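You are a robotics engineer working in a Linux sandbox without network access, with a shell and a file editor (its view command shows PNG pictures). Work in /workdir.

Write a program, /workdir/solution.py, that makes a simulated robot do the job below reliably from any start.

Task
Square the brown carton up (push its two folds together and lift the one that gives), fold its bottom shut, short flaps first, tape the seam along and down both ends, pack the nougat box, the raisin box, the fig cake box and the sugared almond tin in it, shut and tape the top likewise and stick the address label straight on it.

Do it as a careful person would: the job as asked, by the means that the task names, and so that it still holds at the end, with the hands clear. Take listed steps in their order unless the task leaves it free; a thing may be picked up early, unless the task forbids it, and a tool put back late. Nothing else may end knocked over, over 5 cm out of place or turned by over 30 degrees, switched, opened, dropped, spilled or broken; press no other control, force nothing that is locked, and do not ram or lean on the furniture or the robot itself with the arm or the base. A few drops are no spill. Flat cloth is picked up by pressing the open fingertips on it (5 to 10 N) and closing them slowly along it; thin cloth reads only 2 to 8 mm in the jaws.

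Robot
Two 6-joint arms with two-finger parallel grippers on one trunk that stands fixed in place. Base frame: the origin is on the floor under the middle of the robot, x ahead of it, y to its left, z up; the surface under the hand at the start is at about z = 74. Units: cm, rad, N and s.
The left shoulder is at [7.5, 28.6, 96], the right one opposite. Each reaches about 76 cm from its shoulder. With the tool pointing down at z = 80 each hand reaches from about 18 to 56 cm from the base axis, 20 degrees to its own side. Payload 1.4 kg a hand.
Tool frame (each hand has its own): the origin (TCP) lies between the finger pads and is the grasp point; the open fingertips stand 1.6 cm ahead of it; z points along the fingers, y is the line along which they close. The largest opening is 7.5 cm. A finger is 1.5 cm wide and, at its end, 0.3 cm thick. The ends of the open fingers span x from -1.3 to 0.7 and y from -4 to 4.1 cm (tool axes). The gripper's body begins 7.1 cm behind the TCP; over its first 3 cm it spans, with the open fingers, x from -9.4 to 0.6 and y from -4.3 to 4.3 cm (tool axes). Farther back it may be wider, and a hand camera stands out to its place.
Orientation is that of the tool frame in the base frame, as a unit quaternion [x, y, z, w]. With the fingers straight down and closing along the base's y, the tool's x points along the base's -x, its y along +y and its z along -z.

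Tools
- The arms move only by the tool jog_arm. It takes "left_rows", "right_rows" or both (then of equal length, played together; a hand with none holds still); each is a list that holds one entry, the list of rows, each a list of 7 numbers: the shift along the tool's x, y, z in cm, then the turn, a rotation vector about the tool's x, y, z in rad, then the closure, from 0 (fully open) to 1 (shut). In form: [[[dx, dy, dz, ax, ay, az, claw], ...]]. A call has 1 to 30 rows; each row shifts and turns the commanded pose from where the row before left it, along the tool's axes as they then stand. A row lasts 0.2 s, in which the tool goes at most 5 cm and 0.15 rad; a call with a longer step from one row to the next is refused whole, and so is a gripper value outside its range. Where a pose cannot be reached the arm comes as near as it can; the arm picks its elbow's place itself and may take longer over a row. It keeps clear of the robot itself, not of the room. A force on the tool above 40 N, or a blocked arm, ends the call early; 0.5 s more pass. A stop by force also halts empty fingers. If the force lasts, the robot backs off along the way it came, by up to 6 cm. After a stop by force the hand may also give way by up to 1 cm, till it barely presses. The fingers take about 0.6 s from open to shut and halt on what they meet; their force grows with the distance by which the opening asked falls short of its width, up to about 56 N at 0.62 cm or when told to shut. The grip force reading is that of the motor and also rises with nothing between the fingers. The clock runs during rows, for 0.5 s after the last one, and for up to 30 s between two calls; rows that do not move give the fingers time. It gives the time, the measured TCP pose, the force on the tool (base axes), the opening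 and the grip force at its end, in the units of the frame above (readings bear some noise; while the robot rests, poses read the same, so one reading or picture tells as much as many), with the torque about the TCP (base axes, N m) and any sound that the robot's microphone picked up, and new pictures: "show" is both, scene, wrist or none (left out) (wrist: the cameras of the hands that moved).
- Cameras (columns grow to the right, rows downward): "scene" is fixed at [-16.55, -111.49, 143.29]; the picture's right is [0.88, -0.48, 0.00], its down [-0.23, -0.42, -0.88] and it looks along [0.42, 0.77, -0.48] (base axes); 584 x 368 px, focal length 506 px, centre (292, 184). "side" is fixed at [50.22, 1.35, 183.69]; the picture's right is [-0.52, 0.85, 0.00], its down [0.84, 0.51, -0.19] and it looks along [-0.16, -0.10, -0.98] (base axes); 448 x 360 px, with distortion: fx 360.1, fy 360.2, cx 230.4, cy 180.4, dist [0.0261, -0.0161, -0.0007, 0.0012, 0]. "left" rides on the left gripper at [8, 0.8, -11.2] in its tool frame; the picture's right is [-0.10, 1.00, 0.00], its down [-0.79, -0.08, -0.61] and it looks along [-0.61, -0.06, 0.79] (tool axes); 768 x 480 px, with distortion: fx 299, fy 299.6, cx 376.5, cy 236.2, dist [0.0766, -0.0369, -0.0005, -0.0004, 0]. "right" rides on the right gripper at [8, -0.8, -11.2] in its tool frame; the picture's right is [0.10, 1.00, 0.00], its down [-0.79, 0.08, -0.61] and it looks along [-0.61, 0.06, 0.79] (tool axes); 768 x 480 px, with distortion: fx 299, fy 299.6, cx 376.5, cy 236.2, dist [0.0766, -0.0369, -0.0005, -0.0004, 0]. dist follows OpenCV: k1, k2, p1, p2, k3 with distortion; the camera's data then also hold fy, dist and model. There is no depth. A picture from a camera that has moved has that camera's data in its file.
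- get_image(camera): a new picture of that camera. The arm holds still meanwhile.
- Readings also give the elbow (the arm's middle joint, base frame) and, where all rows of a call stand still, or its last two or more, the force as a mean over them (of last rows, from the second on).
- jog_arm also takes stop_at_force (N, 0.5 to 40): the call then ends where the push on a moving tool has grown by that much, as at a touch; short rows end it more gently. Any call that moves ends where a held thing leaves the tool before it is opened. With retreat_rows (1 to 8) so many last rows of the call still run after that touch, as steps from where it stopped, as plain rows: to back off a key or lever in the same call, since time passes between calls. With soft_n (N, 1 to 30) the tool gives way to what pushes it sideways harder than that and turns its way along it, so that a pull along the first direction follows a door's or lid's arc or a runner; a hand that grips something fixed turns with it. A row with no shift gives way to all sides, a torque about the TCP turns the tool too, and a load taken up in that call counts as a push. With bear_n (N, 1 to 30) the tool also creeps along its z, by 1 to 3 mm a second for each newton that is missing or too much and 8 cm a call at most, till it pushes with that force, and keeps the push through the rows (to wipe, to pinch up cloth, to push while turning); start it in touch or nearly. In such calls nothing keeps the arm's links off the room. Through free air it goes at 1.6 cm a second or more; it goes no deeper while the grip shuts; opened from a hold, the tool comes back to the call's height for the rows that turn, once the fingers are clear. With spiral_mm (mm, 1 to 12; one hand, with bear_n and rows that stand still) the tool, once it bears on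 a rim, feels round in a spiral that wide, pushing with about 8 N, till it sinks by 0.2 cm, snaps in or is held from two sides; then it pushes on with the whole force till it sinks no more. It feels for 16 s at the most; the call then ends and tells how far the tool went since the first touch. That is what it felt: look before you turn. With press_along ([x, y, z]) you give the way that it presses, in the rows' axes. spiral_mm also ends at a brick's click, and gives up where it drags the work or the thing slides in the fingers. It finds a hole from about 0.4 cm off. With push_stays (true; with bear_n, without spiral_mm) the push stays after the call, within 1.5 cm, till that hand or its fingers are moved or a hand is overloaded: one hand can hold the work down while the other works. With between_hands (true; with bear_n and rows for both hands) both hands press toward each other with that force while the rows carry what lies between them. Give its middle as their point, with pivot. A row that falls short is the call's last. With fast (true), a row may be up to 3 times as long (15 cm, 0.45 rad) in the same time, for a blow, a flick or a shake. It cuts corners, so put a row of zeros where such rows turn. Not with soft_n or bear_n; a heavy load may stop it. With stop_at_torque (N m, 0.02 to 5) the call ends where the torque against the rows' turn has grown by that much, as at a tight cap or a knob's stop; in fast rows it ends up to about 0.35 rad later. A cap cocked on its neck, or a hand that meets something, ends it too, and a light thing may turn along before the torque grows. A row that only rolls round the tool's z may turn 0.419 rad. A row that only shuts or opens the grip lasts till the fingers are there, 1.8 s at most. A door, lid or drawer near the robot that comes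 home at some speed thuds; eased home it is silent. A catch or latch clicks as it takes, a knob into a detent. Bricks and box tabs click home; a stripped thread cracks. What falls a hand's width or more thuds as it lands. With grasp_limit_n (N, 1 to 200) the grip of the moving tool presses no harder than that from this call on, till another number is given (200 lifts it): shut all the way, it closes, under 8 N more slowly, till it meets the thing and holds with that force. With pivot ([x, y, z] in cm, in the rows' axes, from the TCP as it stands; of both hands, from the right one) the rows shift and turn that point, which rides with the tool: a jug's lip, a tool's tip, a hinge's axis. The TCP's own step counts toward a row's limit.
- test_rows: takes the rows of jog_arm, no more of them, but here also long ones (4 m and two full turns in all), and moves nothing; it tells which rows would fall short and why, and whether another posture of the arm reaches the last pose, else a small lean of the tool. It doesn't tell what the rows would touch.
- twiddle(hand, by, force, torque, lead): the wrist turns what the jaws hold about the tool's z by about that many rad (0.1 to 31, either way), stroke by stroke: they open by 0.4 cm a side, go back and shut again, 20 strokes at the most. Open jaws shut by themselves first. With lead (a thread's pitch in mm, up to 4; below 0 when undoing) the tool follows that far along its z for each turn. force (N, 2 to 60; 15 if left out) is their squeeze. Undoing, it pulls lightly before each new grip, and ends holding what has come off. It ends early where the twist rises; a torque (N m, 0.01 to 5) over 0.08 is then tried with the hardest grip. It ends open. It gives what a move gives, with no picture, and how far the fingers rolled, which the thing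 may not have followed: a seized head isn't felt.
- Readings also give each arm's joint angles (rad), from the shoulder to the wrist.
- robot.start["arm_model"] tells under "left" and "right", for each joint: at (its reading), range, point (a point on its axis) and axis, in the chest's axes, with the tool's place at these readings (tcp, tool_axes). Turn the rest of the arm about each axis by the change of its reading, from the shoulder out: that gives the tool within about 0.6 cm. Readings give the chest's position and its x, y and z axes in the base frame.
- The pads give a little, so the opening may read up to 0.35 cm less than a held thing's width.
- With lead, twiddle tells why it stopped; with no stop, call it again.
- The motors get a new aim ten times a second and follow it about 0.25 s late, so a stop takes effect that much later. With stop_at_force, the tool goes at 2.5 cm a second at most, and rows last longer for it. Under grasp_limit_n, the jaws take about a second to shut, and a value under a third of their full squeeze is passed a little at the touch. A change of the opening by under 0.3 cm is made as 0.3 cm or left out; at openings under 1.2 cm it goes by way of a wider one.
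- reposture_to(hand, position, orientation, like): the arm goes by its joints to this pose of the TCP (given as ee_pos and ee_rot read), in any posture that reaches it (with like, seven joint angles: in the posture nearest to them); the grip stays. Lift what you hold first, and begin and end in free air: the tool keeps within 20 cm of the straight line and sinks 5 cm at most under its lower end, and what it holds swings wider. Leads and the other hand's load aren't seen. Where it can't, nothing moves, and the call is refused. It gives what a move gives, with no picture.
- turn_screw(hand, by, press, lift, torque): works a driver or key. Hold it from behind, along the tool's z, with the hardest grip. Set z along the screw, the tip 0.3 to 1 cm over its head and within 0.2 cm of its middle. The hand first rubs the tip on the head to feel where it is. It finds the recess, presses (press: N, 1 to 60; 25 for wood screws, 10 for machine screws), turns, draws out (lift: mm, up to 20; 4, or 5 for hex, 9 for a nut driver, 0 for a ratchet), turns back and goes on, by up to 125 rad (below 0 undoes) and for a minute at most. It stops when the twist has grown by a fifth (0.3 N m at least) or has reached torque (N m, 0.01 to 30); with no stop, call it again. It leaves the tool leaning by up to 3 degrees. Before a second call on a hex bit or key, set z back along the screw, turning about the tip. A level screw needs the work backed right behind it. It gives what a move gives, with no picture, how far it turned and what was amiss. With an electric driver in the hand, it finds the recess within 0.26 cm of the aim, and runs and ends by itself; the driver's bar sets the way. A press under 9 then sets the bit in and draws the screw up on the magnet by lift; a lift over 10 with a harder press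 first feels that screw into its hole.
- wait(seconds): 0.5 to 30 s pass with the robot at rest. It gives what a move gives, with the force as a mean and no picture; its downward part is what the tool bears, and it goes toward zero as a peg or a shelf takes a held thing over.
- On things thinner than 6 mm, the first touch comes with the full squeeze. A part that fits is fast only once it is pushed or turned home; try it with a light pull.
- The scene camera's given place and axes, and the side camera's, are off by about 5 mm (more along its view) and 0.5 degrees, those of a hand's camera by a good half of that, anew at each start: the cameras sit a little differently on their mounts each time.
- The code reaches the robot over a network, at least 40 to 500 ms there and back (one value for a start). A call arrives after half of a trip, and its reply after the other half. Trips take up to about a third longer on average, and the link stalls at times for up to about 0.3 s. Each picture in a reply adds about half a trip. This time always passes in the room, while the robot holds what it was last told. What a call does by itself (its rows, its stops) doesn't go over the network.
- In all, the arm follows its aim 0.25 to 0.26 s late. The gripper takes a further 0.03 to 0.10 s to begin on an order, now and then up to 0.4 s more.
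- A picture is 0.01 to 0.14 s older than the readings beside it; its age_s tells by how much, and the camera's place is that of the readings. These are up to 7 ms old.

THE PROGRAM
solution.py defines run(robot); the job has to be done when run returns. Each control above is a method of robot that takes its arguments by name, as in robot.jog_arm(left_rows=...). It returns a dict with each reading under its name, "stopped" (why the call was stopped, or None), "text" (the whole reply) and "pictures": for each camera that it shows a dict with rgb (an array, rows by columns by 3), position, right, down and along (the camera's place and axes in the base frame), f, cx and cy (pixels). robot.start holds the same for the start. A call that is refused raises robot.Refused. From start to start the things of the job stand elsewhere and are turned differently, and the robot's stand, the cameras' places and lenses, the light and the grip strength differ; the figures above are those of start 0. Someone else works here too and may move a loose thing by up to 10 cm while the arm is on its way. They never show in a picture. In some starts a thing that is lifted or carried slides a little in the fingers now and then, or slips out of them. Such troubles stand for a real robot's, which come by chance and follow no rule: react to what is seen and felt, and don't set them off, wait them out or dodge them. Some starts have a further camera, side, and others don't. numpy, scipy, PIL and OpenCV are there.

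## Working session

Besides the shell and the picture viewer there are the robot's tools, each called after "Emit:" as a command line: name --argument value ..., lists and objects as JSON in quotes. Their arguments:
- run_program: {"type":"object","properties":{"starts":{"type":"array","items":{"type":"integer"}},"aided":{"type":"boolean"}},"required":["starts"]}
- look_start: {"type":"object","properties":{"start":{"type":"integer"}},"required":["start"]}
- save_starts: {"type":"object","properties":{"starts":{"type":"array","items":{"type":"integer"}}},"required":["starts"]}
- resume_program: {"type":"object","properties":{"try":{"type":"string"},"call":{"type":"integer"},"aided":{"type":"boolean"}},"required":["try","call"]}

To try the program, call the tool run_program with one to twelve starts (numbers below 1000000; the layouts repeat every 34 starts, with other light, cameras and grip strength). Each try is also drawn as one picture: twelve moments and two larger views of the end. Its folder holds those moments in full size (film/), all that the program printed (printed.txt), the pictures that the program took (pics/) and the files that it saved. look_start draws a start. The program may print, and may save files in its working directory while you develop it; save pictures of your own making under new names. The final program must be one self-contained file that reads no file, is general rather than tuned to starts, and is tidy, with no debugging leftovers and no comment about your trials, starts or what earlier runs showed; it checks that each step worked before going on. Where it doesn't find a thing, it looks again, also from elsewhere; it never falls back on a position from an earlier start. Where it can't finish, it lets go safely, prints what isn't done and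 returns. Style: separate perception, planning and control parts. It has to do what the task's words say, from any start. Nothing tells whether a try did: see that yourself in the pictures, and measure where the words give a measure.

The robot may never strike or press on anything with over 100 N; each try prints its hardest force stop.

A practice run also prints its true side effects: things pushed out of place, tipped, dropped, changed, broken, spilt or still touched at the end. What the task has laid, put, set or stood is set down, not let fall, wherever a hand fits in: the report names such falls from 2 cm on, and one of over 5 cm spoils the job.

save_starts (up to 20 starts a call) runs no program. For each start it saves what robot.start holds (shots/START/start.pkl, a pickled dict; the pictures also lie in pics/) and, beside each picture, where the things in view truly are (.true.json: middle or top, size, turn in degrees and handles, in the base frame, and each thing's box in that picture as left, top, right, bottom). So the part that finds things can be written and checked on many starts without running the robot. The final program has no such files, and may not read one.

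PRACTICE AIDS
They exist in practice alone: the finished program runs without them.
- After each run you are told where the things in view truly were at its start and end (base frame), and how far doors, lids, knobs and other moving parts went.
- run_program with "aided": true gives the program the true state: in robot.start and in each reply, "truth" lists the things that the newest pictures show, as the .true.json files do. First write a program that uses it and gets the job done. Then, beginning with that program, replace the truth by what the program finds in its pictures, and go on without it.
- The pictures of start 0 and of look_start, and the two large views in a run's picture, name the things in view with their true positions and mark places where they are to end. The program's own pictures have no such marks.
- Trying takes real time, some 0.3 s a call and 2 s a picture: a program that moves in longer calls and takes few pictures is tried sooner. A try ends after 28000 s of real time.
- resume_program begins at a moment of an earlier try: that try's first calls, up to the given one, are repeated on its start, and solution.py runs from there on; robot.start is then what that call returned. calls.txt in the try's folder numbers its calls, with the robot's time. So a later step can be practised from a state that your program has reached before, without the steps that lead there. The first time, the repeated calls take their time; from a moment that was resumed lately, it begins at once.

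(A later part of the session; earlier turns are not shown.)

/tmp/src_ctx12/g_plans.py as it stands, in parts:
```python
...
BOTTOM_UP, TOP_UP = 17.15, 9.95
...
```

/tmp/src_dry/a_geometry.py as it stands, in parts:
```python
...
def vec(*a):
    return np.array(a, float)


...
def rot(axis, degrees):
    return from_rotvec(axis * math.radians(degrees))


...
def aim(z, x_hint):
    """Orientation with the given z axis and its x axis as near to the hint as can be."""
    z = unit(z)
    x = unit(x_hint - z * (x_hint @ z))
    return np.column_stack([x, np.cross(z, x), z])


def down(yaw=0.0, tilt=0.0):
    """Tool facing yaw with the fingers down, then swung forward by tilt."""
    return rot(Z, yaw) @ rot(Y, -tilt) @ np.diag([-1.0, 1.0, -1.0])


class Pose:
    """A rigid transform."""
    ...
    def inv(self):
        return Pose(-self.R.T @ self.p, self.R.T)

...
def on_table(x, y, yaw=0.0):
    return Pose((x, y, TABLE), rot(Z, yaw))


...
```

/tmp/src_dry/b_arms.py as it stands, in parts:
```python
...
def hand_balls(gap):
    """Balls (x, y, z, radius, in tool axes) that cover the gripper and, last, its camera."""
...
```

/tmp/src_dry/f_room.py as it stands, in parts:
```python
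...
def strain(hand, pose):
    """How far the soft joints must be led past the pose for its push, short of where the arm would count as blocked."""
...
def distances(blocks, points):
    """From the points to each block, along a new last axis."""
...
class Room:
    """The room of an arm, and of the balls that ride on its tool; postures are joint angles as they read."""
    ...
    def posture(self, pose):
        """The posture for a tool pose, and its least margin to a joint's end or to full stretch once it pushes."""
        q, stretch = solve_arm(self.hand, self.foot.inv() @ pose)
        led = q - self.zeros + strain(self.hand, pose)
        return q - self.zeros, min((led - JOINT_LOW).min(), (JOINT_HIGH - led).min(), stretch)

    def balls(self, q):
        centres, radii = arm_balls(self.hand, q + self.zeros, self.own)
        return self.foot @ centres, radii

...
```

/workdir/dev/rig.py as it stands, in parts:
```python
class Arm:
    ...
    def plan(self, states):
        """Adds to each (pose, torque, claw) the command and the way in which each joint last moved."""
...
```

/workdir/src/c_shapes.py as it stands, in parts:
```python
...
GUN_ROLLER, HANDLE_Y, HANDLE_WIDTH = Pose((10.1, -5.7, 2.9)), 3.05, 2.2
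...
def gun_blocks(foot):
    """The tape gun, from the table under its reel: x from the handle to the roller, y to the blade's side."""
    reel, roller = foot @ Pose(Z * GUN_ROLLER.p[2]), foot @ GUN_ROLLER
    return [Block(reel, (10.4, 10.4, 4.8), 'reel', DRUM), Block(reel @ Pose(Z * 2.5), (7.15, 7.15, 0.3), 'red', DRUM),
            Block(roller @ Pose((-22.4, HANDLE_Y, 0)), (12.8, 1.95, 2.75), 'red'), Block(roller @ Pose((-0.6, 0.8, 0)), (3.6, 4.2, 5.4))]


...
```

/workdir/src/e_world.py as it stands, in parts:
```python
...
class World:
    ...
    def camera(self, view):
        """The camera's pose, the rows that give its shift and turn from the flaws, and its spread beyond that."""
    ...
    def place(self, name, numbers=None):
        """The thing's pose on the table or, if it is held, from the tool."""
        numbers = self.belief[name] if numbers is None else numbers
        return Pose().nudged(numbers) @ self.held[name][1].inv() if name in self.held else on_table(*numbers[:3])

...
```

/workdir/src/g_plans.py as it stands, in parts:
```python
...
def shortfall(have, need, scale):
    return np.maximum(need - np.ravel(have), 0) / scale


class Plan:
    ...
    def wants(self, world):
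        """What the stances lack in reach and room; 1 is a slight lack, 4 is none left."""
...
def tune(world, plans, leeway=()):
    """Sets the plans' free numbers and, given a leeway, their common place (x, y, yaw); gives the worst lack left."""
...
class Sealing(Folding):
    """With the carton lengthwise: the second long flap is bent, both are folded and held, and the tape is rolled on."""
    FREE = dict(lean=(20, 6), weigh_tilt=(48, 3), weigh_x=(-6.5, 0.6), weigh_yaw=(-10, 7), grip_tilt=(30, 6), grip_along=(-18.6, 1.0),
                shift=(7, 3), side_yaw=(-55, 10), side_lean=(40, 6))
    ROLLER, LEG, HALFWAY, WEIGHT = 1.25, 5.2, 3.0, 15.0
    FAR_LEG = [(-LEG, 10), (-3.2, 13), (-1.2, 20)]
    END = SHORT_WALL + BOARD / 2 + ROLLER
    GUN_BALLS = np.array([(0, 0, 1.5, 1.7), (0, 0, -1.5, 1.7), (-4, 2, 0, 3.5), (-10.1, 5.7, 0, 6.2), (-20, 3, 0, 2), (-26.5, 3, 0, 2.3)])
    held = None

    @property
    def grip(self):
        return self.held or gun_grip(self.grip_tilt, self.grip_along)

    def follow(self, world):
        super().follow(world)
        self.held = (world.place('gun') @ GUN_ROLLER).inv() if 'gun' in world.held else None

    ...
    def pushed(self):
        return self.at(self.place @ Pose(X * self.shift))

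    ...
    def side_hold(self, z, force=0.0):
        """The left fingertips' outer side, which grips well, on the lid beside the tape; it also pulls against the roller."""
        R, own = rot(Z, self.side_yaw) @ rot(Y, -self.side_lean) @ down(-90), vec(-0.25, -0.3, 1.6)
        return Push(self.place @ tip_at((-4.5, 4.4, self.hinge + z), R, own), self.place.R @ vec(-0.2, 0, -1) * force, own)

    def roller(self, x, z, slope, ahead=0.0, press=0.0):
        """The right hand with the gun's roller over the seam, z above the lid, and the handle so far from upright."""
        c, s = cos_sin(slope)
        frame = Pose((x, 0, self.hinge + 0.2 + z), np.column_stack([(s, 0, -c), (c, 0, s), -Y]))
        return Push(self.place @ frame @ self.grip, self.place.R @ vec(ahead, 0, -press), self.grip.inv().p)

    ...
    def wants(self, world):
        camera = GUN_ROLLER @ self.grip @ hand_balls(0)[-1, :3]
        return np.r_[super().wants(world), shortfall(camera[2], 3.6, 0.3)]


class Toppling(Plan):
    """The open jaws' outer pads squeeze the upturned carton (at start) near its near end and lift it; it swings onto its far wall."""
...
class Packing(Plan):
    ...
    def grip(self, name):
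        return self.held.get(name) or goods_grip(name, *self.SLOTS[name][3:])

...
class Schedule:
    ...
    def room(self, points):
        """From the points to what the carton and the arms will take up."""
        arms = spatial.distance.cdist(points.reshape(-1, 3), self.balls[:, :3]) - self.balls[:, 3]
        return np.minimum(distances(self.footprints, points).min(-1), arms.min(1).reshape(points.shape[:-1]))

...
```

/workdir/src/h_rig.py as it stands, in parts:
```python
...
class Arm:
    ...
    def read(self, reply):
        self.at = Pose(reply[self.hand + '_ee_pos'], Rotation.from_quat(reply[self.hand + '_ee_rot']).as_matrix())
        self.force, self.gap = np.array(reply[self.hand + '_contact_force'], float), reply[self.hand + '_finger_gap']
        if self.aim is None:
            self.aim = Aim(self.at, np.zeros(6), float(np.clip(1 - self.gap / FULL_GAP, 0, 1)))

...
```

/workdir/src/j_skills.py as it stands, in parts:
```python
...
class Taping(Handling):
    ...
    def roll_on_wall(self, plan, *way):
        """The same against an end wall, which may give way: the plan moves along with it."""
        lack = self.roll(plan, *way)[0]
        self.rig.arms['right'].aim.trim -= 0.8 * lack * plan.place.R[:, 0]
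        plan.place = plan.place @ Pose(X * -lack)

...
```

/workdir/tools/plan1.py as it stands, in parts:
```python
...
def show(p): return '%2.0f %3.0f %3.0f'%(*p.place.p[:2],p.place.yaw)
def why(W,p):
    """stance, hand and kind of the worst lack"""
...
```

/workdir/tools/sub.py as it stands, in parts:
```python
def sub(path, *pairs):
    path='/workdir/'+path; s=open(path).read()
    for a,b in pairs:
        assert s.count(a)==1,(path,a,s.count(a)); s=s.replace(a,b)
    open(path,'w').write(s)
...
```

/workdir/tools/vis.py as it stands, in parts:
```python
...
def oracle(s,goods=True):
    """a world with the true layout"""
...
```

```bash
cd /workdir && sed -n 330,570p src/j_*.py; cat src/k_*.py; cat dev/x_job.py
```

```text
        rig.grip(force, hand)
        check(abs(rig.gap(hand) - width) < 0.7, f'the {plan.thing} is not between the fingers')
        rig.arms[hand].carry(weight, plan.grip.inv() @ (Z * 2.5), balls)
        self.world.take(plan.thing, hand, plan.grip)
        rig.move(**{hand: plan.pose.shifted(Z * 8)})

    def lower(self, hand, way):
        """Lowers what the hand carries along the way, and stops holding its weight."""
        rig = self.rig
        for pose in way[:-1]:
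            rig.move(**{hand: pose}, speed=7)
            check(norm(rig.arms[hand].error) < 2.0, 'something is in the way')
            rig.settle(hand, within=0.3, tries=1)
        rig.move(**{hand: way[-1]}, speed=3)
        rig.arms[hand].carry()
        rig.move(**{hand: ()})

    def set_down(self, plan):
        rig, hand = self.rig, plan.hand
        pose = plan.place @ self.world.place(plan.thing).inv()
        rig.travel(hand, pose.shifted(Z * 7))
        self.lower(hand, [pose.shifted(Z * z) for z in (2, 0.1)])
        self.world.expect(plan.thing, plan.place, rest=())
        rig.move(**{hand: 0}, rest=3)
        rig.move(**{hand: [pose.shifted(Z * 2).ahead(-0.7), pose.shifted(Z * 3).ahead(-4)]})


class Filling(Handling):
    """Moves the goods out of the way, and later into the carton."""

    def take_goods(self, plan):
        self.take(plan, 16, GOODS[plan.thing][0][1], 1.2, goods_load(plan.thing, plan.grip))

    def any_grip(self, name):
        grips = [goods_grip(name, cos_sin(tilt)[1] + along, tilt) for along in (0, -1.5, 1.5)[:1 if name == TIN else 3]
                 for tilt in (0, 15, -15, 30, 45, 60)]
        return best_of(self.world, Fetching.options(self.world, name, grips))

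    def park(self, name, for_long=True):
        world = self.world
        if name not in world.held:
            self.take_goods(self.any_grip(name))
        self.set_down(self.schedule.parking(world, name, for_long))

    def clear(self):
        """Parks the goods that are in the way, those first that are easiest to take."""
        waiting = set(GOODS)
        while names := [name for name in sorted(waiting) if self.schedule.in_the_way(self.world, name)]:
            name = min(names, key=lambda name: self.any_grip(name).lack)
            self.insist(self.park, name)
            waiting.remove(name)

    def pack(self, name):
        rig, world, plan = self.rig, self.world, copy.copy(self.schedule.pack)
        if name not in world.held:
            self.bring(plan, TOP_UP)
            if self.schedule.packing_grip(world, name).lack > 2.5:
                self.park(name, for_long=False)
            self.take_goods(self.schedule.packing_grip(world, name))
        plan.follow(world)
        world.expect('carton', spread=0.4)
        self.approach(plan, lambda: dict(left=plan.way(name)[0] @ plan.grip(name)), 1)
        way = [foot @ plan.grip(name) for foot in plan.way(name)]
        self.lower('left', way[1:])
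        world.remove(name)
        rig.move(left=1 - (GOODS[name][0][1] + 0.9) / FULL_GAP, rest=3)
        rig.move(left=way[-2::-1])


class Taping(Handling):
    """Rolls the tape up the far wall, along the seam and down the near wall, while the left hand holds the carton."""
    home = origin = None

    def roll(self, plan, *way, tries=1):
        """Leads the roller along the way; gives what it lacks of the end, in the carton's axes."""
        arm = self.rig.arms['right']
        arm.point = plan.grip.inv().p
        if way[1:]:
            self.rig.move(right=[plan.roller(*at) for at in way[:-1]], speed=4)
        self.rig.track(tries, 0.4, 4, right=plan.roller(*way[-1]))
        error, arm.point = arm.error, TIP
        return error @ plan.place.R

    def roll_on_wall(self, plan, *way):
        """The same against an end wall, which may give way: the plan moves along with it."""
        lack = self.roll(plan, *way)[0]
        self.rig.arms['right'].aim.trim -= 0.8 * lack * plan.place.R[:, 0]
        plan.place = plan.place @ Pose(X * -lack)

    def watch(self, plan, *hands):
        """Looks where the shut carton has got to."""
        self.foresee(plan.place, rest=(self.world.rest('carton')[0], 90, 88, 90, 88))
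        if self.eyes.see('carton', *hands):
            plan.follow(self.world)

    def take_gun(self, plan):
        """Takes the gun up, drawing it nearer first if it lies too far off for the grip."""
        fetch = best_of(self.world, plan.gun_fetches(self.world.place('gun')), 1.5)
        if norm(fetch.place.p - self.world.place('gun').p) > 1:
            move = best_of(self.world, Drawing.options(fetch.place, self.world.place('gun')))
            self.draw(move, HANDLE_WIDTH)
            self.origin = self.origin or move.start
        self.take(fetch, 200, HANDLE_WIDTH, 4.0, plan.gun_load())
        self.home = fetch

    def tape(self, hinge):
        rig, world, plan = self.rig, self.world, self.fitted(self.schedule.seal[hinge])
        if 'gun' not in world.held:
            self.take_gun(plan)
        world.expect('carton', spread=0.4)
        self.approach(plan, lambda: dict(left=plan.weigh(7), right=plan.roller(plan.END + 1.8, 3, 36)), 0.2)
        for z, force in ((3.6, 1), (2, 7), (0.2, plan.WEIGHT)):
            error = rig.track(2, left=plan.weigh(z, force))
        check(error < 1.5, 'the long flaps do not lie flat')
        felt = copy.copy(plan)
        self.lay_far_leg(felt)
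        self.lay_far_half(plan, felt)
        self.lay_near_half(felt)
        self.push_on(felt, plan.pushed.place)
        self.lay_near_leg(felt)
        world.expect('carton', spread=1.0)
        views = self.eyes.see('carton', 'left')
        check(views and min(self.flaps[1::2]) > 75, 'the tape does not hold the flaps')

    def lay_leg(self, plan, side, stops, forces):
        """Rolls along the far (1) or near (-1) wall by the stops (z, slope), ever harder till the tape is heard running."""
        wall, off = side * plan.END, side * (plan.END + 1.0)
        for force in forces:
            self.roll(plan, (off, *stops[0]), tries=3)
            self.rig.heard = ''
            for stop in (stops[0], *stops):
                self.roll_on_wall(plan, (wall, *stop, -side * force))
            if 'rip' in self.rig.heard:
                return
            self.roll(plan, (off + side * 0.5, *stops[-1]))
        raise Trouble('the tape does not take on an end wall')

    def lay_far_leg(self, plan):
        end, r = plan.END, plan.ROLLER
        self.roll(plan, (end + 1.8, 1, 28), (end + 1.8, 1 - plan.LEG, 18))
        self.lay_leg(plan, 1, plan.FAR_LEG, (4, 6, 8))
        self.roll(plan, (end + 0.3, 0.3, 28), tries=2)
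        self.watch(plan, *HANDS)
        self.roll(plan, (end - 0.2 * r, r, 32), (end - r - 0.8, r + 0.5, 33), tries=2)

    def lay_seam(self, plan, *stops):
        for x, slope, press in stops:
            lack = self.roll(plan, (x, plan.ROLLER, slope, 0, press))
            check(abs(lack[1]) < 2.2 and lack[2] < 1.8, 'the roller has left the seam')
        check('rip' in self.rig.heard and 'snap' not in self.rig.heard, 'the tape does not run')
        self.rig.heard = ''

    def lay_far_half(self, held, plan):
        """Rolls up to the left hand, which then lets go and looks where the carton is."""
        edge, stop = plan.END - plan.ROLLER, (plan.place.inv() @ held.place).p[0] + held.HALFWAY
        self.rig.heard = ''
        self.lay_seam(plan, (edge - 1.3, 32, 4), ((edge + stop) / 2 - 0.5, 28, 6), (stop, 24, 6))
        self.rig.move(left=held.release())
        self.watch(plan, *HANDS)

    def lay_near_half(self, plan):
        end, r = plan.END, plan.ROLLER
        self.lay_seam(plan, (-2, 32, 6), (-6.7, 39, 6), (r + 0.8 - end, 42, 5))
        self.roll(plan, (r + 0.6 - end, r + 0.6, 42), tries=3)
        self.roll(plan, (-end - 0.5, r, 42), (-end - 0.6, -0.8, 43))
        self.roll(plan, (-end - 0.5, -1.6, 43), tries=3)

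    def push_on(self, plan, goal):
        """Pushes the carton on with the roller, to where the gun has room at the near wall."""
        start, distance = plan.place, (plan.place.inv() @ goal.p)[0]
        for share in np.linspace(0, 1, 6):
            plan.place = start @ Pose(X * distance * share)
            self.roll(plan, (-plan.END, -1.7 - 0.5 * share, 44 + 11 * share, plan.drag))
        self.foresee(plan.place)

    def lay_near_leg(self, plan):
        """Rolls down the near wall while the left hand holds the carton, and tips the blade against it."""
        rig, end, leg = self.rig, plan.END, plan.LEG
        rig.travel('left', plan.side_hold(4), 1)
        self.watch(plan, 'left')
        rig.reach(left=plan.side_hold(2.5))
        rig.move(left=plan.side_hold(0.2, plan.WEIGHT), speed=4)
        check('snap' not in rig.heard, 'the tape has parted')
        self.lay_leg(plan, -1, [(-2, 55), (-3.6, 55), (-leg, 55)], (6, 8.5, 11))
        for slope in (44, 37, 30):
            if 'snap' not in rig.heard:
                self.roll(plan, (-end, -leg, slope, 4))
        self.roll(plan, (-end - 3.8, -leg, 35), (-end - 3.8, 2, 35))
        self.world.expect('carton', plan.place)
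        rig.move(left=[plan.side_hold(1), plan.side_hold(3).ahead(-10)])

    def put_back(self, hinge=TOP_UP):
        """Lays the gun down where it was taken and, after its last use, pushes it to where it was drawn from."""
        if 'gun' in self.world.held:
            self.set_down(self.home)
        if hinge == TOP_UP and self.origin and (self.origin.gap(self.world.place('gun')) > vec(2.5, 0.25)).any():
            self.draw(best_of(self.world, Drawing.options(self.origin, self.world.place('gun'))), HANDLE_WIDTH)


class Sticking(Skill):
    """Takes the label off its feeder and sticks it on the lid."""
    peeled = None

    def peel(self):
        rig, world = self.rig, self.world
        plan = self.peeled = self.fitted(Peeling())
        world.expect('feeder')
        self.approach(plan, lambda: dict(left=plan.pinch(5.5, 1)), 0.6)
        rig.reach(left=plan.pinch(2.6, 0.2), speed=5)
        rig.reach(left=plan.pinch(), speed=4)
        rig.grip(40, 'left')
        rig.move(left=plan.way(), speed=4)
        patch = np.array([(x, y, FEEDER_HEIGHT + 0.05) for x in np.arange(-1, 4.5) for y in np.arange(-2.5, 3)])
        check((world.colour(self.eyes.views('left'), 'white', plan.place @ patch) or 0) < 0.3, 'the label is still on the feeder')
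        rig.arms['left'].carry(0.02, TIP, np.array([(0, 0, 4, 4.0), (0, 0, 8, 4.0)]))

    def stick(self):
        rig, world = self.rig, self.world
        plan = self.fitted(Labelling(yaw=self.peeled.yaw))
        world.expect('carton', spread=0.4)
        self.approach(plan, lambda: dict(left=plan.lay(-2.6, 9), right=plan.sweep(4, 4, 0, 9)), 1)
        rig.reach(left=[plan.lay(x, z) for x, z in ((-2.6, 6.2), (-3.5, 4), (-4.1, 2), (-4.3, 0.9))], speed=3)
        rig.reach(right=[plan.sweep(3.5, 2.5), plan.sweep(3.5, 0.8)])
        rig.move(right=[plan.sweep(3.5, 0), plan.sweep(3.5, 0, 5)], speed=3, rest=2)
        rig.move(right=plan.sweep(1, 0, 5), speed=3)
        rig.arms['left'].carry()
        rig.move(left=(plan.lay(-4.3, 1.3), 0.85), rest=4)
        rig.move(left=[plan.lay(-7.4, 1.3), plan.lay(-9.9, 3.5)], speed=3)
        self.eyes.rest('left')
        rig.move(right=plan.sweep(-5, 0, 5), speed=3)
        rig.lift(6, 'right')
        spot = plan.place @ plan.SPOT
        world.put('label', partial(label_blocks, spot.p[2] - TABLE + 0.1), (*spot.p[:2], spot.yaw), (1.5, 1.0, 4.0))
        views = self.eyes.views(*HANDS)
        check(world.update(views, 'label') and world.update(views, 'carton'), 'the label is not on the lid')
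        check(abs(wrap(world.place('label').yaw - world.place('carton').yaw)) < 8, 'the label is askew')


# ======================================================================================================================
# The job
# ======================================================================================================================
class Job:
    def __init__(self, robot):
        self.world = World()
        self.rig = Rig(robot, self.world)
        self.eyes = Eyes(self.rig, self.world)
        self.erecting, self.closing, self.filling, self.taping, self.sticking = self.skills = [
            skill(self.rig, self.eyes) for skill in (Erecting, Closing, Filling, Taping, Sticking)]

    def prepare(self):
        self.eyes.survey()
        schedule = Schedule(self.world)
        for skill in self.skills:
            skill.schedule = schedule

    def steps(self):
        """What is to be done, in words and as calls."""
        erecting, closing, filling, taping, sticking = self.skills
        step = lambda words, action, *arguments: (words, partial(action.__self__.insist, action, *arguments))
        shutting = lambda end, hinge: [
            step(f'crease one short {end} flap', closing.crease, hinge, 2),
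            step(f'crease the other short {end} flap', closing.crease, hinge, 0),
            step(f'fold the short {end} flaps', closing.fold_shorts, hinge),
            step(f'bend one long {end} flap in', closing.tuck, hinge),
            step(f'bend the other long {end} flap in', closing.turn_and_bend, hinge),
            step(f'fold the long {end} flaps', closing.fold_longs, hinge),
            step(f'tape the {end}', taping.tape, hinge),
            step('put the tape gun back', taping.put_back, hinge)]
        return [('find the things', self.prepare), ('clear the work area', filling.clear),
                step('square the carton up', erecting.square), step('stand it bottom up', erecting.upend),
                *shutting('bottom', BOTTOM_UP),
                step('lay it on its end', erecting.topple), step('stand it top up', erecting.right),
                *(step(f'pack the {name}', filling.pack, name) for name in Packing.SLOTS),
                *shutting('top', TOP_UP),
                step('take the label', sticking.peel), ('stick the label on', sticking.stick),
                ('clear the hands', partial(self.eyes.rest, *HANDS))]

    def let_go(self):
        """Sets down what the hands carry, and takes them out of the way."""
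        self.taping.back_off()
        actions = [self.taping.put_back] + [partial(self.filling.park, name) for name in GOODS if name in self.world.held]
        for action in actions + [partial(self.eyes.rest, hand) for hand in HANDS]:
            with contextlib.suppress(Trouble):
                action()


def run(robot):
    job = Job(robot)
    steps = job.steps()
    for done, (_, action) in enumerate(steps):
        try:
            action()
        except Trouble as trouble:
            job.let_go()
            print(f'Stopped: {trouble}. Not done: ' + '; '.join(words for words, _ in steps[done:-1]) + '.')
            return
    print('Done.')
STOP = None
REPLAN = 0
PATIENCE = 1
TROUBLES = [0]
_back_off = Skill.back_off
def _dback(self):
    TROUBLES[0] += 1
    say('RETRY after', str(sys.exc_info()[1]))
    if TROUBLES[0] > PATIENCE: raise SystemError('out of patience')
    return _back_off(self)
Skill.back_off = _dback
def run(robot):
    job = Job(robot); _truths(robot.start)
    since = restore(job)
    if since and int(since) > 0:
        S = job.taping.schedule
        for p in [*vars(S).values(), *S.seal.values(), *S.tuck.values()]:
            if isinstance(p, Plan):
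                for k, (usual, _) in p.FREE.items(): vars(p).setdefault(k, usual)
    if since and REPLAN:
        S = job.taping.schedule
        for hinge, x, sequel in ((BOTTOM_UP, 45, Toppling.starting), (TOP_UP, 47, Labelling))[int(since) > 8:]:
            S.seal[hinge] = Sealing(on_table(x, -12, 0), hinge=hinge, sequel=sequel); tune(job.world, [S.seal[hinge]], vec(5, 6, 10))
    try:
        for i, (words, action) in enumerate(job.steps()):
            if since and i < int(since): continue
            if i == STOP: break
            mark(job, str(i)); say('>>', words)
            action()
        else:
            print('Done.')
    except Exception as e:
        say('END', i, words, repr(e)[:200], ' '.join('%s:%d' % (f.name, f.lineno) for f in traceback.extract_tb(e.__traceback__)[-5:]), loud=True)
    mark(job, 'end' if i != STOP else str(i))
```

```bash
cd /workdir && cat tools/plan1.py | head -40; cat tools/sub.py; cat tools/dry.py | head -80; cat tools/bg.sh
```

```text
exec(open('/workdir/tools/vis.py').read())
def show(p): return '%2.0f %3.0f %3.0f'%(*p.place.p[:2],p.place.yaw)
def why(W,p):
    """stance, hand and kind of the worst lack"""
    out=[]
    for i,st in enumerate(p.stances()):
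        q=copy.copy(p); q.stances=lambda: [st]; q.footprints=lambda: []
        w=Plan.wants(q,W); names=[h[0]+k for h in HANDS if h in st for k in ('J','T','P','O','F')]+['apart']
        if w.max()>1.5: out.append('%d%s%.0f'%(i,names[w.argmax()],w.max()))
    q=copy.copy(p); q.stances=lambda: []
    w=Plan.wants(q,W)
    if w.size and w.max()>1.5: out.append(('edge' if w.argmax()%2 else 'thing')+':%.0f'%w.max())
    return ','.join(out)
if __name__=='__main__':
  for s in eval(sys.argv[1]):
    W=oracle(s); t0=time.time(); line='%2d'%s
    if 'g' in sys.argv[2]: W.belief.set('gun',(60,-150,0),(1,1,1))
    def go(tag,plans,lee):
        global line
        w=tune(W,plans,vec(*lee)); 
        if tag in sys.argv[2]:
            line+=' |%s %s w%.1f %s'%(tag,show(plans[0]),w,';'.join(why(W,p) for p in plans))
            if 'v' in sys.argv[2]: line+=' '+' '.join('%s=%.0f'%(k,getattr(p,k)) for p in plans for k in p.FREE)
        return plans[0]
    sq=go('S',[Squaring(on_table(49.5,-9,0))],(8,10,12))
    if 'A' in sys.argv[2]: go('A',[Upending(on_table(41.5,-3.5,64),start=sq.fold@Pose((5.6,11,0))),Tucking(hinge=BOTTOM_UP)],(5,5,8))
    if 'B' in sys.argv[2] or 'T' in sys.argv[2]: b=go('B',[Sealing(on_table(46,-11,0),hinge=BOTTOM_UP,sequel=lambda p:Toppling(start=p))],(5,6,10))
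    if 'T' in sys.argv[2]: t=go('T',[Toppling(on_table(51,-4,0),start=b.pushed.place@Pose(X))],(5,6,10)); go('R',[Righting(on_table(44,-4,10),start=t.place)],(5,6,10))
    if 'P' in sys.argv[2]: go('P',[Packing(on_table(40,-2.5,55))],(6,8,12))
    if 'a' in sys.argv[2]: go('a',[Tucking(on_table(41.5,-3.5,64),hinge=TOP_UP)],(5,5,8))
    if 'b' in sys.argv[2]: go('b',[Sealing(on_table(47,-12,0),hinge=TOP_UP,sequel=Labelling)],(5,6,10))
    print(line,'%.0fs'%(time.time()-t0),flush=True)
def sub(path, *pairs):
    path='/workdir/'+path; s=open(path).read()
    for a,b in pairs:
        assert s.count(a)==1,(path,a,s.count(a)); s=s.replace(a,b)
    open(path,'w').write(s)
def cut(path,a,b,new):
    """replace from the start of a up to (not including) b; b None: to the end"""
    path='/workdir/'+path; s=open(path).read(); assert s.count(a)==1,(a,s.count(a)); i=s.index(a); j=len(s) if b is None else s.index(b,i+1)
    open(path,'w').write(s[:i]+new+s[j:])
# dry.py "range(34)" [v]: the whole job on a kinematic stand-in, with true places
exec(open('/workdir/tools/vis.py').read())
import traceback
V=len(sys.argv)>2
class Fake:
    Refused=KeyError
    def __init__(s,k): s.start=pickle.load(open('/workdir/shots/%d/start.pkl'%[j for j in range(k%34,1000,34) if os.path.exists('/workdir/shots/%d/start.pkl'%j)][0],'rb'))
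def note(s):
    if s.split(':')[0] not in [n.split(':')[0] for n in NOTES]: NOTES.append(s)
def jog(self,steps,options):
    global SIM,NC; SIM+=0.2*len(steps)+0.8; NC+=1; self.heard+='rip'
    where=sys._getframe(2).f_code.co_name; f=sys._getframe(2)
    while isinstance(f.f_locals.get('self'),(Rig,Eyes)): f=f.f_back
    tag='%s%d'%(f.f_code.co_name,f.f_lineno)+('<'+f.f_back.f_code.co_name if f.f_code.co_name in ('approach','roll') else '')
    for h in steps[0]:
        arm=self.arms[h]; q=np.array([solve_arm(h,s[h].pose)[0] for s in steps]); ms=[solve_arm(h,s[h].command) for s in steps]
        m=min(min(st,*(a-JOINT_LOW),*(JOINT_HIGH-a)) for a,st in ms)
        if m<0.0: note('%s %s J:%.2f'%(tag,h[0],m))
        if where!='travel':
            room=self.room(h,None,('carton',*[n for n in CUR if n in self.world.shapes])); room.others=None; g=room.gaps(q)
            if g[:,:2].min()<-0.3: note('%s %s trunk:%.1f'%(tag,h[0],g[:,:2].min()))
            if g[:,3:].min()<0.2: note('%s %s thing:%.1f'%(tag,h[0],g[:,3:].min()))
        arm.aim=steps[-1][h]; arm.at=arm.aim.pose
        arm.gap=FULL_GAP*(1-arm.aim.claw) if arm.aim.claw<1 else f.f_locals.get('width',arm.gap if arm.weight else 0.3)
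    a=arms_apart(*[np.array([solve_arm(h,s[h].command if h in s else self.arms[h].aim.command)[0] for s in steps]) for h in HANDS]).min()
    if a<1.5: note('%s apart:%.1f'%(tag,a))
Rig.jog=jog
def wait(self,t):
    global SIM; SIM+=t
Rig.wait=wait
Rig.skim=lambda self,h,way,reach,hover:(self.move(**{h:self.goal(h).shifted(way*1.8+Z*(TABLE+hover-(self.goal(h)@TIP)[2]))}),self.goal(h))[1]
def see(self,name,*hands,guesses=()):
    global NP; NP+=len(hands)+2
    if guesses: self.world.expect(name,*guesses[-1])
    return [1]
Eyes.see=see; Eyes.views=lambda *a:[]; World.colour=lambda *a:None; World.update=lambda *a:True
def survey(self):
    o=oracle(S); 
    for n in o.shapes: self.world.put(n,o.shapes[n],o.belief[n],[.3]*3)
    self.world.floor=TABLE; self.rest(*HANDS)
Eyes.survey=survey
Skill.insist=lambda self,step,*a:step(*a)
_take=Handling.take
def take(self,plan,*a):
    CUR[:]=[plan.thing]
    if plan.wants(self.world).max()>2.5: note('take %s lack:%.0f'%(plan.thing[:3],plan.wants(self.world).max()))
    _take(self,plan,*a)
Handling.take=take
_sd=Handling.set_down
def sd(self,plan):
    CUR[:]=[plan.thing]
    if plan.thing!='gun': DID.append('%s(%.0f,%.0f)%s'%(plan.thing[:3],*plan.place.p[:2],'!%.0f'%plan.lack if plan.lack>1.5 else ''))
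    _sd(self,plan)
Handling.set_down=sd
_st=Sliding.stroke
_dr=Skill.draw
def dr(self,move,width):
    CUR[:]=[move.thing]
    if move.thing=='gun': DID.append('draw%.0f/%.0f!%.0f'%(move.start.gap(move.place)[0],57*move.start.gap(move.place)[1],move.lack))
    _dr(self,move,width)
Skill.draw=dr
def st(self,w):
    r=_st(self,w); DID.append('slide%s%.1f'%(''.join(h[0] for h in r.points),r.shares[-1]) if r else 'NOSLIDE'); return r
Sliding.stroke=st
_bo=Bringing.options.__func__
Bringing.options=classmethod(lambda c,*a:(DID.append('bring'),_bo(c,*a))[1])
_route=Room.route
def route(self,a,b,spare):
    t=time.time(); r=_route(self,a,b,spare)
    if r is None and V: print('     no route',self.hand,spare,'%.1fs'%(time.time()-t),'q',a,b,'gaps',*[np.r_[g[:3],g[3:-1].min(),g[-1]] for g in self.gaps(np.array([a,b]))])
    return r
Room.route=route
for S in eval(sys.argv[1]):
    NOTES,DID,CUR,SIM,NC,NP=[],[],[],0,0,0; t0=time.time(); job=Job(Fake(S))
    for words,action in job.steps():
        t=time.time(); s0=SIM
        if 'label' in words: CUR[:]=['feeder']
        try: action()
        except Trouble as e:
            tb=[f for f in traceback.extract_tb(e.__traceback__) if 'skills' in f.filename]
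#!/bin/bash
# background dry run on a frozen copy: bg.sh "range(34)"
rm -rf /tmp/src_dry; cp -r /workdir/src /tmp/src_dry; sed 's#/workdir/tools/vis.py#/tmp/vis_dry.py#' /workdir/tools/dry.py > /tmp/dry.py; sed 's#/workdir/src/#/tmp/src_dry/#' /workdir/tools/vis.py > /tmp/vis_dry.py
(nice python3 /tmp/dry.py "$1" > /tmp/dry1.txt 2>&1 &)
```

```bash
cd /workdir && cat tools/vis.py; cat tools/build.py; ls dev; cat dev/w_*.py 2>/dev/null | head -120
```

```text
import sys,json,glob,pickle,time,os
os.environ.setdefault('OPENBLAS_NUM_THREADS','1')
for _f in sorted(glob.glob('/workdir/src/[a-z]_*.py')): exec(compile(open(_f).read(),_f,'exec'))
np.set_printoptions(precision=2,suppress=True,linewidth=200)
def rundir(n,s='*'): return glob.glob('/workdir/runs/%03d_start%s'%(int(n),s))[0]
def tool_of(r,h): return Pose(r[h+'_ee_pos'],Rotation.from_quat(r[h+'_ee_rot']).as_matrix())
def load(path,reply):
    p=json.load(open(path+'.json')); p['rgb']=cv2.imread(path+'.png')[:,:,::-1].copy()
    v=View(path.split('_')[-1],p); v.rgb=p['rgb']; v.tool=tool_of(reply,v.name) if v.name in HANDS else None
    v.arms=[b for h in HANDS for b in arm_blocks(h,tool_of(reply,h),reply[h+'_finger_gap'])]
    return v
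def things(s):
    T={}
    for f in [f for k in range(s%34,1000,34) for f in glob.glob('/workdir/shots/%d/pics/*.true.json'%k)]:
        j=json.load(open(f))
        for t in (j if isinstance(j,list) else j['things']): T[t['name']]=t
    return T
def draw(view,e,found=None,scale=1,hid=True):
    im=cv2.resize(view.rgb[:,:,::-1],None,fx=scale,fy=scale,interpolation=cv2.INTER_CUBIC)
    if hid:
        g=np.stack(np.meshgrid(np.arange(im.shape[1]),np.arange(im.shape[0])),-1)/scale
        m=view.hidden(g,np.median(e.distance) if len(e.distance) else 200); im[m,0]=np.minimum(im[m,0].astype(int)+70,255)
    for i,(u,a,o) in enumerate(zip(e.uv,e.along,e.outer)):
        f=1 if found is None else found[i]
        col=((0,255,0) if o else (255,255,0)) if f>0.35 else ((0,0,255) if o else (255,0,255))
        cv2.line(im,*[tuple((((u+k*a+0.5)*scale-0.5)*16).round().astype(int).tolist()) for k in (-.3,.3)],col,1,cv2.LINE_AA,4)
    return im
def sheet(ims,cols,s=1,path='/workdir/view/a.png'):
    w,h=int(ims[0].shape[1]*s),int(ims[0].shape[0]*s)
    ims=[cv2.resize(i,(w,h),interpolation=cv2.INTER_AREA) for i in ims]
    while len(ims)%cols: ims.append(ims[0]*0)
    cv2.imwrite(path,np.vstack([np.hstack(ims[i:i+cols]) for i in range(0,len(ims),cols)]))
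def text(im,s): cv2.putText(im,s,(4,20),0,.7,(0,255,255),2); return im
def log_of(d):
    L=pickle.load(open(d+'/log.pkl','rb')); last={}
    for r in L:
        for k,v in last.items(): r.setdefault(k,v)
        last={k:v for k,v in r.items() if k.startswith(HANDS)}
    return L
def start_views(s):
    r=pickle.load(open('/workdir/shots/%d/start.pkl'%s,'rb')); V={}
    for n,p in r['pictures'].items():
        v=V[n]=View(n,p); v.tool=tool_of(r,n) if n in HANDS else None; v.rgb=p['rgb']; v.arms=[b for h in HANDS for b in arm_blocks(h,tool_of(r,h),r[h+'_finger_gap'])]
    return r,V
def true_flat(T):
    t=T['brown carton back wall']; return on_table(*t['centre'][:2],heading(-np.array(t['axis'])))@Pose((0,4,0))
def true_blocks(T):
    b=lying_carton(true_flat(T)@Pose(Y*3.5))
    if 'address label' in T: t=T['address label']; b+=feeder_blocks(on_table(*t['centre'][:2],t['yaw']+90))
    for n in GOODS:
        if n in T: b+=goods_blocks(n,on_table(*T[n]['centre'][:2],T[n]['yaw']))
    return b
def truth_of(r):
    return {t['name'].replace('brown carton ', '').replace('brown carton', 'front wall'):t for t in r.get('truth') or []}
def true_state(T):
    """middle pose (z toward top), shear, top flaps, bottom flaps; None if too few parts"""
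    th=next((T[k]['now'] for k in ('left wall','right wall') if k in T),None)
    if th is None: return None
    cs=cos_sin; d=vec(-cs(th)[0],cs(th)[1],0); n=vec(cs(th)[1],cs(th)[0],0)
    mid={'front':(vec(0,-7.5,0),-Y),'back':(vec(0,-7.5,0)+15*d,Y),'left':(vec(11,-7.5,0)+7.5*d,n),'right':(vec(-11,-7.5,0)+7.5*d,-n)}
    a,b=[],[]
    for w,(c,out) in mid.items():
        if w+' wall' in T: a.append(c); b.append(T[w+' wall']['centre'])
        for end,sg in (('bottom',-1),('top',1)):
            t=T.get('%s %s flap'%(w,end))
            if t:
                co,si=cs(t['now']); a.append(c+Z*sg*((4.8 if w in('front','back') else 4.4)+3.75*co)-out*3.75*si); b.append(t['centre'])
    if len(a)<4: return None
    a,b=np.array(a),np.array(b,float); R=Rotation.align_vectors(b-b.mean(0),a-a.mean(0))[0].as_matrix(); K=Pose(b.mean(0)-R@a.mean(0),R)
    fl=lambda end:np.array([T.get('%s %s flap'%(w,end),{}).get('now',np.nan) for w in ('left','back','right','front')])
    return K@Pose((-7.5*cs(th)[0],-7.5+7.5*cs(th)[1],0)),90-th,fl('top'),fl('bottom')
def upright(st):
    """x,y,yaw,shear,upper flaps; height; lower flaps"""
    M,sh,top,bot=st
    if M.R[2,2]>0.97: return np.r_[M.p[:2],M.yaw,sh,top],M.p[2]-74,bot
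    if M.R[2,2]<-0.97: return np.r_[M.p[:2],M.yaw,-sh,bot[[0,3,2,1]]],M.p[2]-74,top[[0,3,2,1]]

def oracle(s,goods=True):
    """a world with the true layout"""
    S=pickle.load(open('/workdir/tools/surv_s.pkl','rb'))[s%34]; T=things(s); W=World()
    if s%34==8: S['table'][1]=55
    S['gun']=np.array(S['gun'])-(0,0,3.5)
    for n in ('table','gun','poster'): W.put(n,LOOKS[n][0],S[n],[.3]*3)
    F=true_flat(T)@Pose(Y*3.5); W.put('carton',lying_carton,(*F.p[:2],F.yaw),[.3]*3)
    t=T['address label']; W.put('feeder',feeder_blocks,(*t['centre'][:2],wrap(t['yaw']+90)),[.3]*3)
    for n in GOODS if goods else ():
        if n in T: W.put(n,LOOKS[n][0],(*T[n]['centre'][:2],T[n]['yaw']),[.3]*3)
    return W

exec(open('/workdir/dev/dbg.py').read().split('#FLAT')[1])
def world_of(d,name):
    s=pickle.load(open(d+'/states.pkl','rb'))[name]; W=World(); vars(W).update(_unflat(s['parts'][0])); return W
def view_of(d,call,W):
    L=log_of(d); f=glob.glob(d+'/c%03d_*.png'%call)[0][:-4]; r=L[[x['call'] for x in L].index(call)]
    v=load(f,r); v.arms=[b for h in HANDS for b in arm_blocks(h,W.tool(h,tool_of(r,h)),r[h+'_finger_gap'])]
    if v.name in HANDS:
        k=v.tool@W.tool(v.name,v.tool).inv(); v.arms=[Block(k@b.pose,2*b.half,None,b.form) for b in v.arms]
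    W.balance(v); return v
def schedule_of(d,name):
    S=_unflat(pickle.load(open(d+'/states.pkl','rb'))[name]['parts'][2])['schedule']
    for p in [*vars(S).values(), *S.seal.values(), *S.tuck.values()]:
        if isinstance(p, Plan):
            for k, (usual, _) in p.FREE.items(): vars(p).setdefault(k, usual)
    return S
#!/usr/bin/env python3
# build.py final | dev/x.py [run:mark | run_start:mark ...] [NAME=value ...]  -> solution.py
import sys,pickle,base64,zlib,glob
src=''.join(open(f).read() for f in sorted(glob.glob('/workdir/src/[a-z]_*.py')))
if sys.argv[1]!='final':
    res,extra=[],''
    for a in sys.argv[2:]:
        if '=' in a: extra+=a+'\n'; continue
        r,m=a.split(':'); r=(r.split('_')+['*'])[:2]
        d=glob.glob('/workdir/runs/%03d_start%s'%(int(r[0]),r[1]))[0]
        s=pickle.load(open(d+'/states.pkl','rb'))[m]
        L=[x for x in pickle.load(open(d+'/log.pkl','rb')) if x['call']<=s['call'] and 'left_ee_pos' in x]
        if 'key' not in s: s['key']=(L[-1]['time'],L[-1]['left_ee_pos'],L[-1]['right_ee_pos'])
        res.append(s); print('resume',d.split('/')[-1],s['call'])
    src+=open('/workdir/dev/dbg.py').read()+'\nRESUME = %r\n'%base64.b64encode(zlib.compress(pickle.dumps(res))).decode()+open(sys.argv[1]).read()+extra
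compile(src,'solution.py','exec'); open('/workdir/solution.py','w').write(src); print(len(src.splitlines()),'lines')
base.py
dbg.py
debug.py
exp.py
exp2.py
exp3.py
exp_cal.py
exp_chain.py
exp_square.py
exp_v1.py
plan.py
rig.py
steps.py
steps_aided_v1.py
x_drag.py
x_job.py
```

```bash
cd /workdir && python3 - <<'E'
exec(open('tools/sub.py').read())
sub('src/g_plans.py',
("""        R, own = rot(Z, self.side_yaw) @ rot(Y, -self.side_lean) @ down(-90), vec(-0.25, -0.3, 1.6)
""","""        R, own = rot(Z, self.side_yaw) @ rot(Y, -self.side_lean) @ down(self.ROLL), vec(-0.25, 0.3 * np.sign(self.ROLL), 1.6)
"""),
("    held = None\n","    held, ROLL = None, -90\n"),
("side_yaw=(-55, 10), side_lean=(40, 6))","side_yaw=(-75, 12), side_lean=(40, 6))"),
("""        return np.r_[super().wants(world), shortfall(camera[2], 3.6, 0.3)]""",
"""        room = Room(world, 'left', hand_balls(0))
        centres, radii = room.balls(np.array([room.posture(self.pushed.side_hold(z))[0] for z in (0.2, 4)]))
        guns = [gun_blocks(self.pushed.roller(-self.END, z, slope) @ self.grip.inv() @ GUN_ROLLER.inv())[0] for z, slope in ((-2, 55), (-self.LEG, 30))]
        return np.r_[super().wants(world), shortfall(camera[2], 3.6, 0.3), shortfall((distances(guns, centres).min(-1) - radii).min(), 2.6, 0.6)]"""))
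E
cat > /tmp/t.py <<'E'
__name__='x'
exec(open('/workdir/tools/plan1.py').read())
for s in (4,8):
 W=oracle(s)
 for roll in (-90,90):
  Sealing.ROLL=roll
  for hinge,x,sq in ((BOTTOM_UP,46,Toppling.starting),(TOP_UP,47,Labelling)):
    p=Sealing(on_table(x,-11,0),hinge=hinge,sequel=sq); tune(W,[p],vec(5,6,10)); print(s,roll,show(p),'%.1f'%p.lack,why(W,p),{k:round(float(getattr(p,k)),1) for k in ('shift','side_yaw','side_lean')},p.wants(W)[-1])
    q=p.pushed; room=Room(W,'left',hand_balls(0)); print('    q',room.posture(q.side_hold(0.2,15)), strain('left',q.side_hold(0.2,15)))
E
python3 /tmp/t.py
```

```text
4 -90 42 -11   2 1.1  {'shift': 8.0, 'side_yaw': -69.6, 'side_lean': 44.2} 1.1205874950326755
    q (array([-0.71,  0.42,  1.79,  0.22, -0.32, -1.92]), np.float64(0.15452239217881236)) [-0.01  0.06  0.05  0.18 -0.01  0.03]
4 -90 47 -12  -3 1.6 14rJ2 {'shift': 10.0, 'side_yaw': -63.9, 'side_lean': 51.8} 1.2385698735414283
    q (array([-0.62,  0.74,  1.7 , -0.13, -0.42, -1.93]), np.float64(0.14673517455224117)) [-0.01  0.06  0.04  0.17  0.    0.03]
4 90 44 -12  -2 0.2  {'shift': 8.3, 'side_yaw': -75.0, 'side_lean': 40.0} 0.0
    q (array([-0.53,  0.8 ,  1.1 ,  0.71, -0.48,  0.9 ]), 0.4711924518710475) [-0.01  0.08  0.06  0.15  0.09 -0.03]
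4 90 47 -12  -3 1.5 14rJ2 {'shift': 10.5, 'side_yaw': -72.7, 'side_lean': 40.6} 0.0
    q (array([-0.49,  1.15,  0.74,  0.73, -0.5 ,  0.87]), 0.15966733102910738) [-0.01  0.08  0.05  0.13  0.09 -0.03]
8 -90 42 -11   2 1.1  {'shift': 7.9, 'side_yaw': -69.8, 'side_lean': 43.9} 1.1195763441950246
    q (array([-0.71,  0.42,  1.78,  0.23, -0.32, -1.92]), np.float64(0.15488846780594523)) [-0.01  0.06  0.05  0.18 -0.01  0.03]
8 -90 47 -12  -3 1.6 14rJ2 {'shift': 10.0, 'side_yaw': -64.0, 'side_lean': 51.7} 1.2284487004286782
    q (array([-0.62,  0.74,  1.7 , -0.12, -0.42, -1.93]), np.float64(0.14679489860457084)) [-0.01  0.06  0.04  0.17  0.    0.03]
8 90 44 -12  -2 0.2  {'shift': 8.3, 'side_yaw': -75.0, 'side_lean': 40.0} 0.0
    q (array([-0.53,  0.8 ,  1.1 ,  0.71, -0.48,  0.9 ]), 0.47115938401504065) [-0.01  0.08  0.06  0.15  0.09 -0.03]
8 90 47 -12  -3 1.6 14rJ2 {'shift': 10.0, 'side_yaw': -75.1, 'side_lean': 40.0} 0.0
    q (array([-0.49,  1.15,  0.74,  0.76, -0.52,  0.83]), 0.160009392761431) [-0.01  0.09  0.05  0.13  0.09 -0.03]
```

```bash
cd /workdir && python3 - <<'E'
exec(open('tools/sub.py').read())
sub('src/g_plans.py',
("down(self.ROLL), vec(-0.25, 0.3 * np.sign(self.ROLL), 1.6)","down(90), vec(-0.25, 0.3, 1.6)"),
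("    held, ROLL = None, -90\n","    held = None\n"),
("side_yaw=(-75, 12), side_lean=(40, 6))","side_yaw=(-75, 6), side_lean=(40, 6))"),
("""        room = Room(world, 'left', hand_balls(0))
        centres, radii = room.balls(np.array([room.posture(self.pushed.side_hold(z))[0] for z in (0.2, 4)]))
        guns = [gun_blocks(self.pushed.roller(-self.END, z, slope) @ self.grip.inv() @ GUN_ROLLER.inv())[0] for z, slope in ((-2, 55), (-self.LEG, 30))]
        return np.r_[super().wants(world), shortfall(camera[2], 3.6, 0.3), shortfall((distances(guns, centres).min(-1) - radii).min(), 2.6, 0.6)]""",
"""        return np.r_[super().wants(world), shortfall(camera[2], 3.6, 0.3)]"""),
(", side_yaw=(-75, 6), side_lean=(40, 6))",", side_lean=(40, 5))"),
("rot(Z, self.side_yaw) @ rot(Y, -self.side_lean)","rot(Z, -74) @ rot(Y, -self.side_lean)"))
sub('src/j_skills.py',
("""        \"\"\"The same against an end wall, which may give way: the plan moves along with it.\"\"\"
        lack = self.roll(plan, *way)[0]
        self.rig.arms['right'].aim.trim -= 0.8 * lack * plan.place.R[:, 0]
        plan.place = plan.place @ Pose(X * -lack)
""","""        \"\"\"The same against an end wall, which may give way: the plan moves along with it, by the distance given back.\"\"\"
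        lack = self.roll(plan, *way)[0]
        self.rig.arms['right'].aim.trim -= 0.8 * lack * plan.place.R[:, 0]
        plan.place = plan.place @ Pose(X * -lack)
        return -lack
"""),
("""            self.rig.heard = ''
            for stop in (stops[0], *stops):
                self.roll_on_wall(plan, (wall, *stop, -side * force))
""","""            self.rig.heard, yielded = '', 0.0
            for stop in (stops[0], *stops):
                yielded += self.roll_on_wall(plan, (wall, *stop, -side * force * (1 if abs(yielded) < 3 else 0.6)))
"""))
E
grep -n "side_hold" src/*.py | cut -c1-170; timeout 500 python3 tools/dry.py "[4]"; python3 tools/tape.py 109 2>&1 | tail -32
```

```text
src/g_plans.py:434:    def side_hold(self, z, force=0.0):
src/g_plans.py:457:        hold, slid, halfway = pushed.side_hold(0.2, self.WEIGHT), self.at(self.place @ Pose(X * -0.4)), self.roller(self.HALFWAY, self.ROLLER, 24, 0, 6
src/j_skills.py:509:        rig.travel('left', plan.side_hold(4), 1)
src/j_skills.py:511:        rig.reach(left=plan.side_hold(2.5))
src/j_skills.py:512:        rig.move(left=plan.side_hold(0.2, plan.WEIGHT), speed=4)
src/j_skills.py:520:        rig.move(left=[plan.side_hold(1), plan.side_hold(3).ahead(-10)])
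4 sim 1129 calls 469 pics 204 cpu 47 fig(35,46) sug(45,45) slidelr1.0 bring fig(41,34) bring | 
Traceback (most recent call last):
  File "/workdir/tools/tape.py", line 6, in <module>
    if int(sys.argv[2])<=r['call']<=int(sys.argv[3]) and r['name']!='get_image' and Ws:
           ~~~~~~~~^^^
IndexError: list index out of range
```

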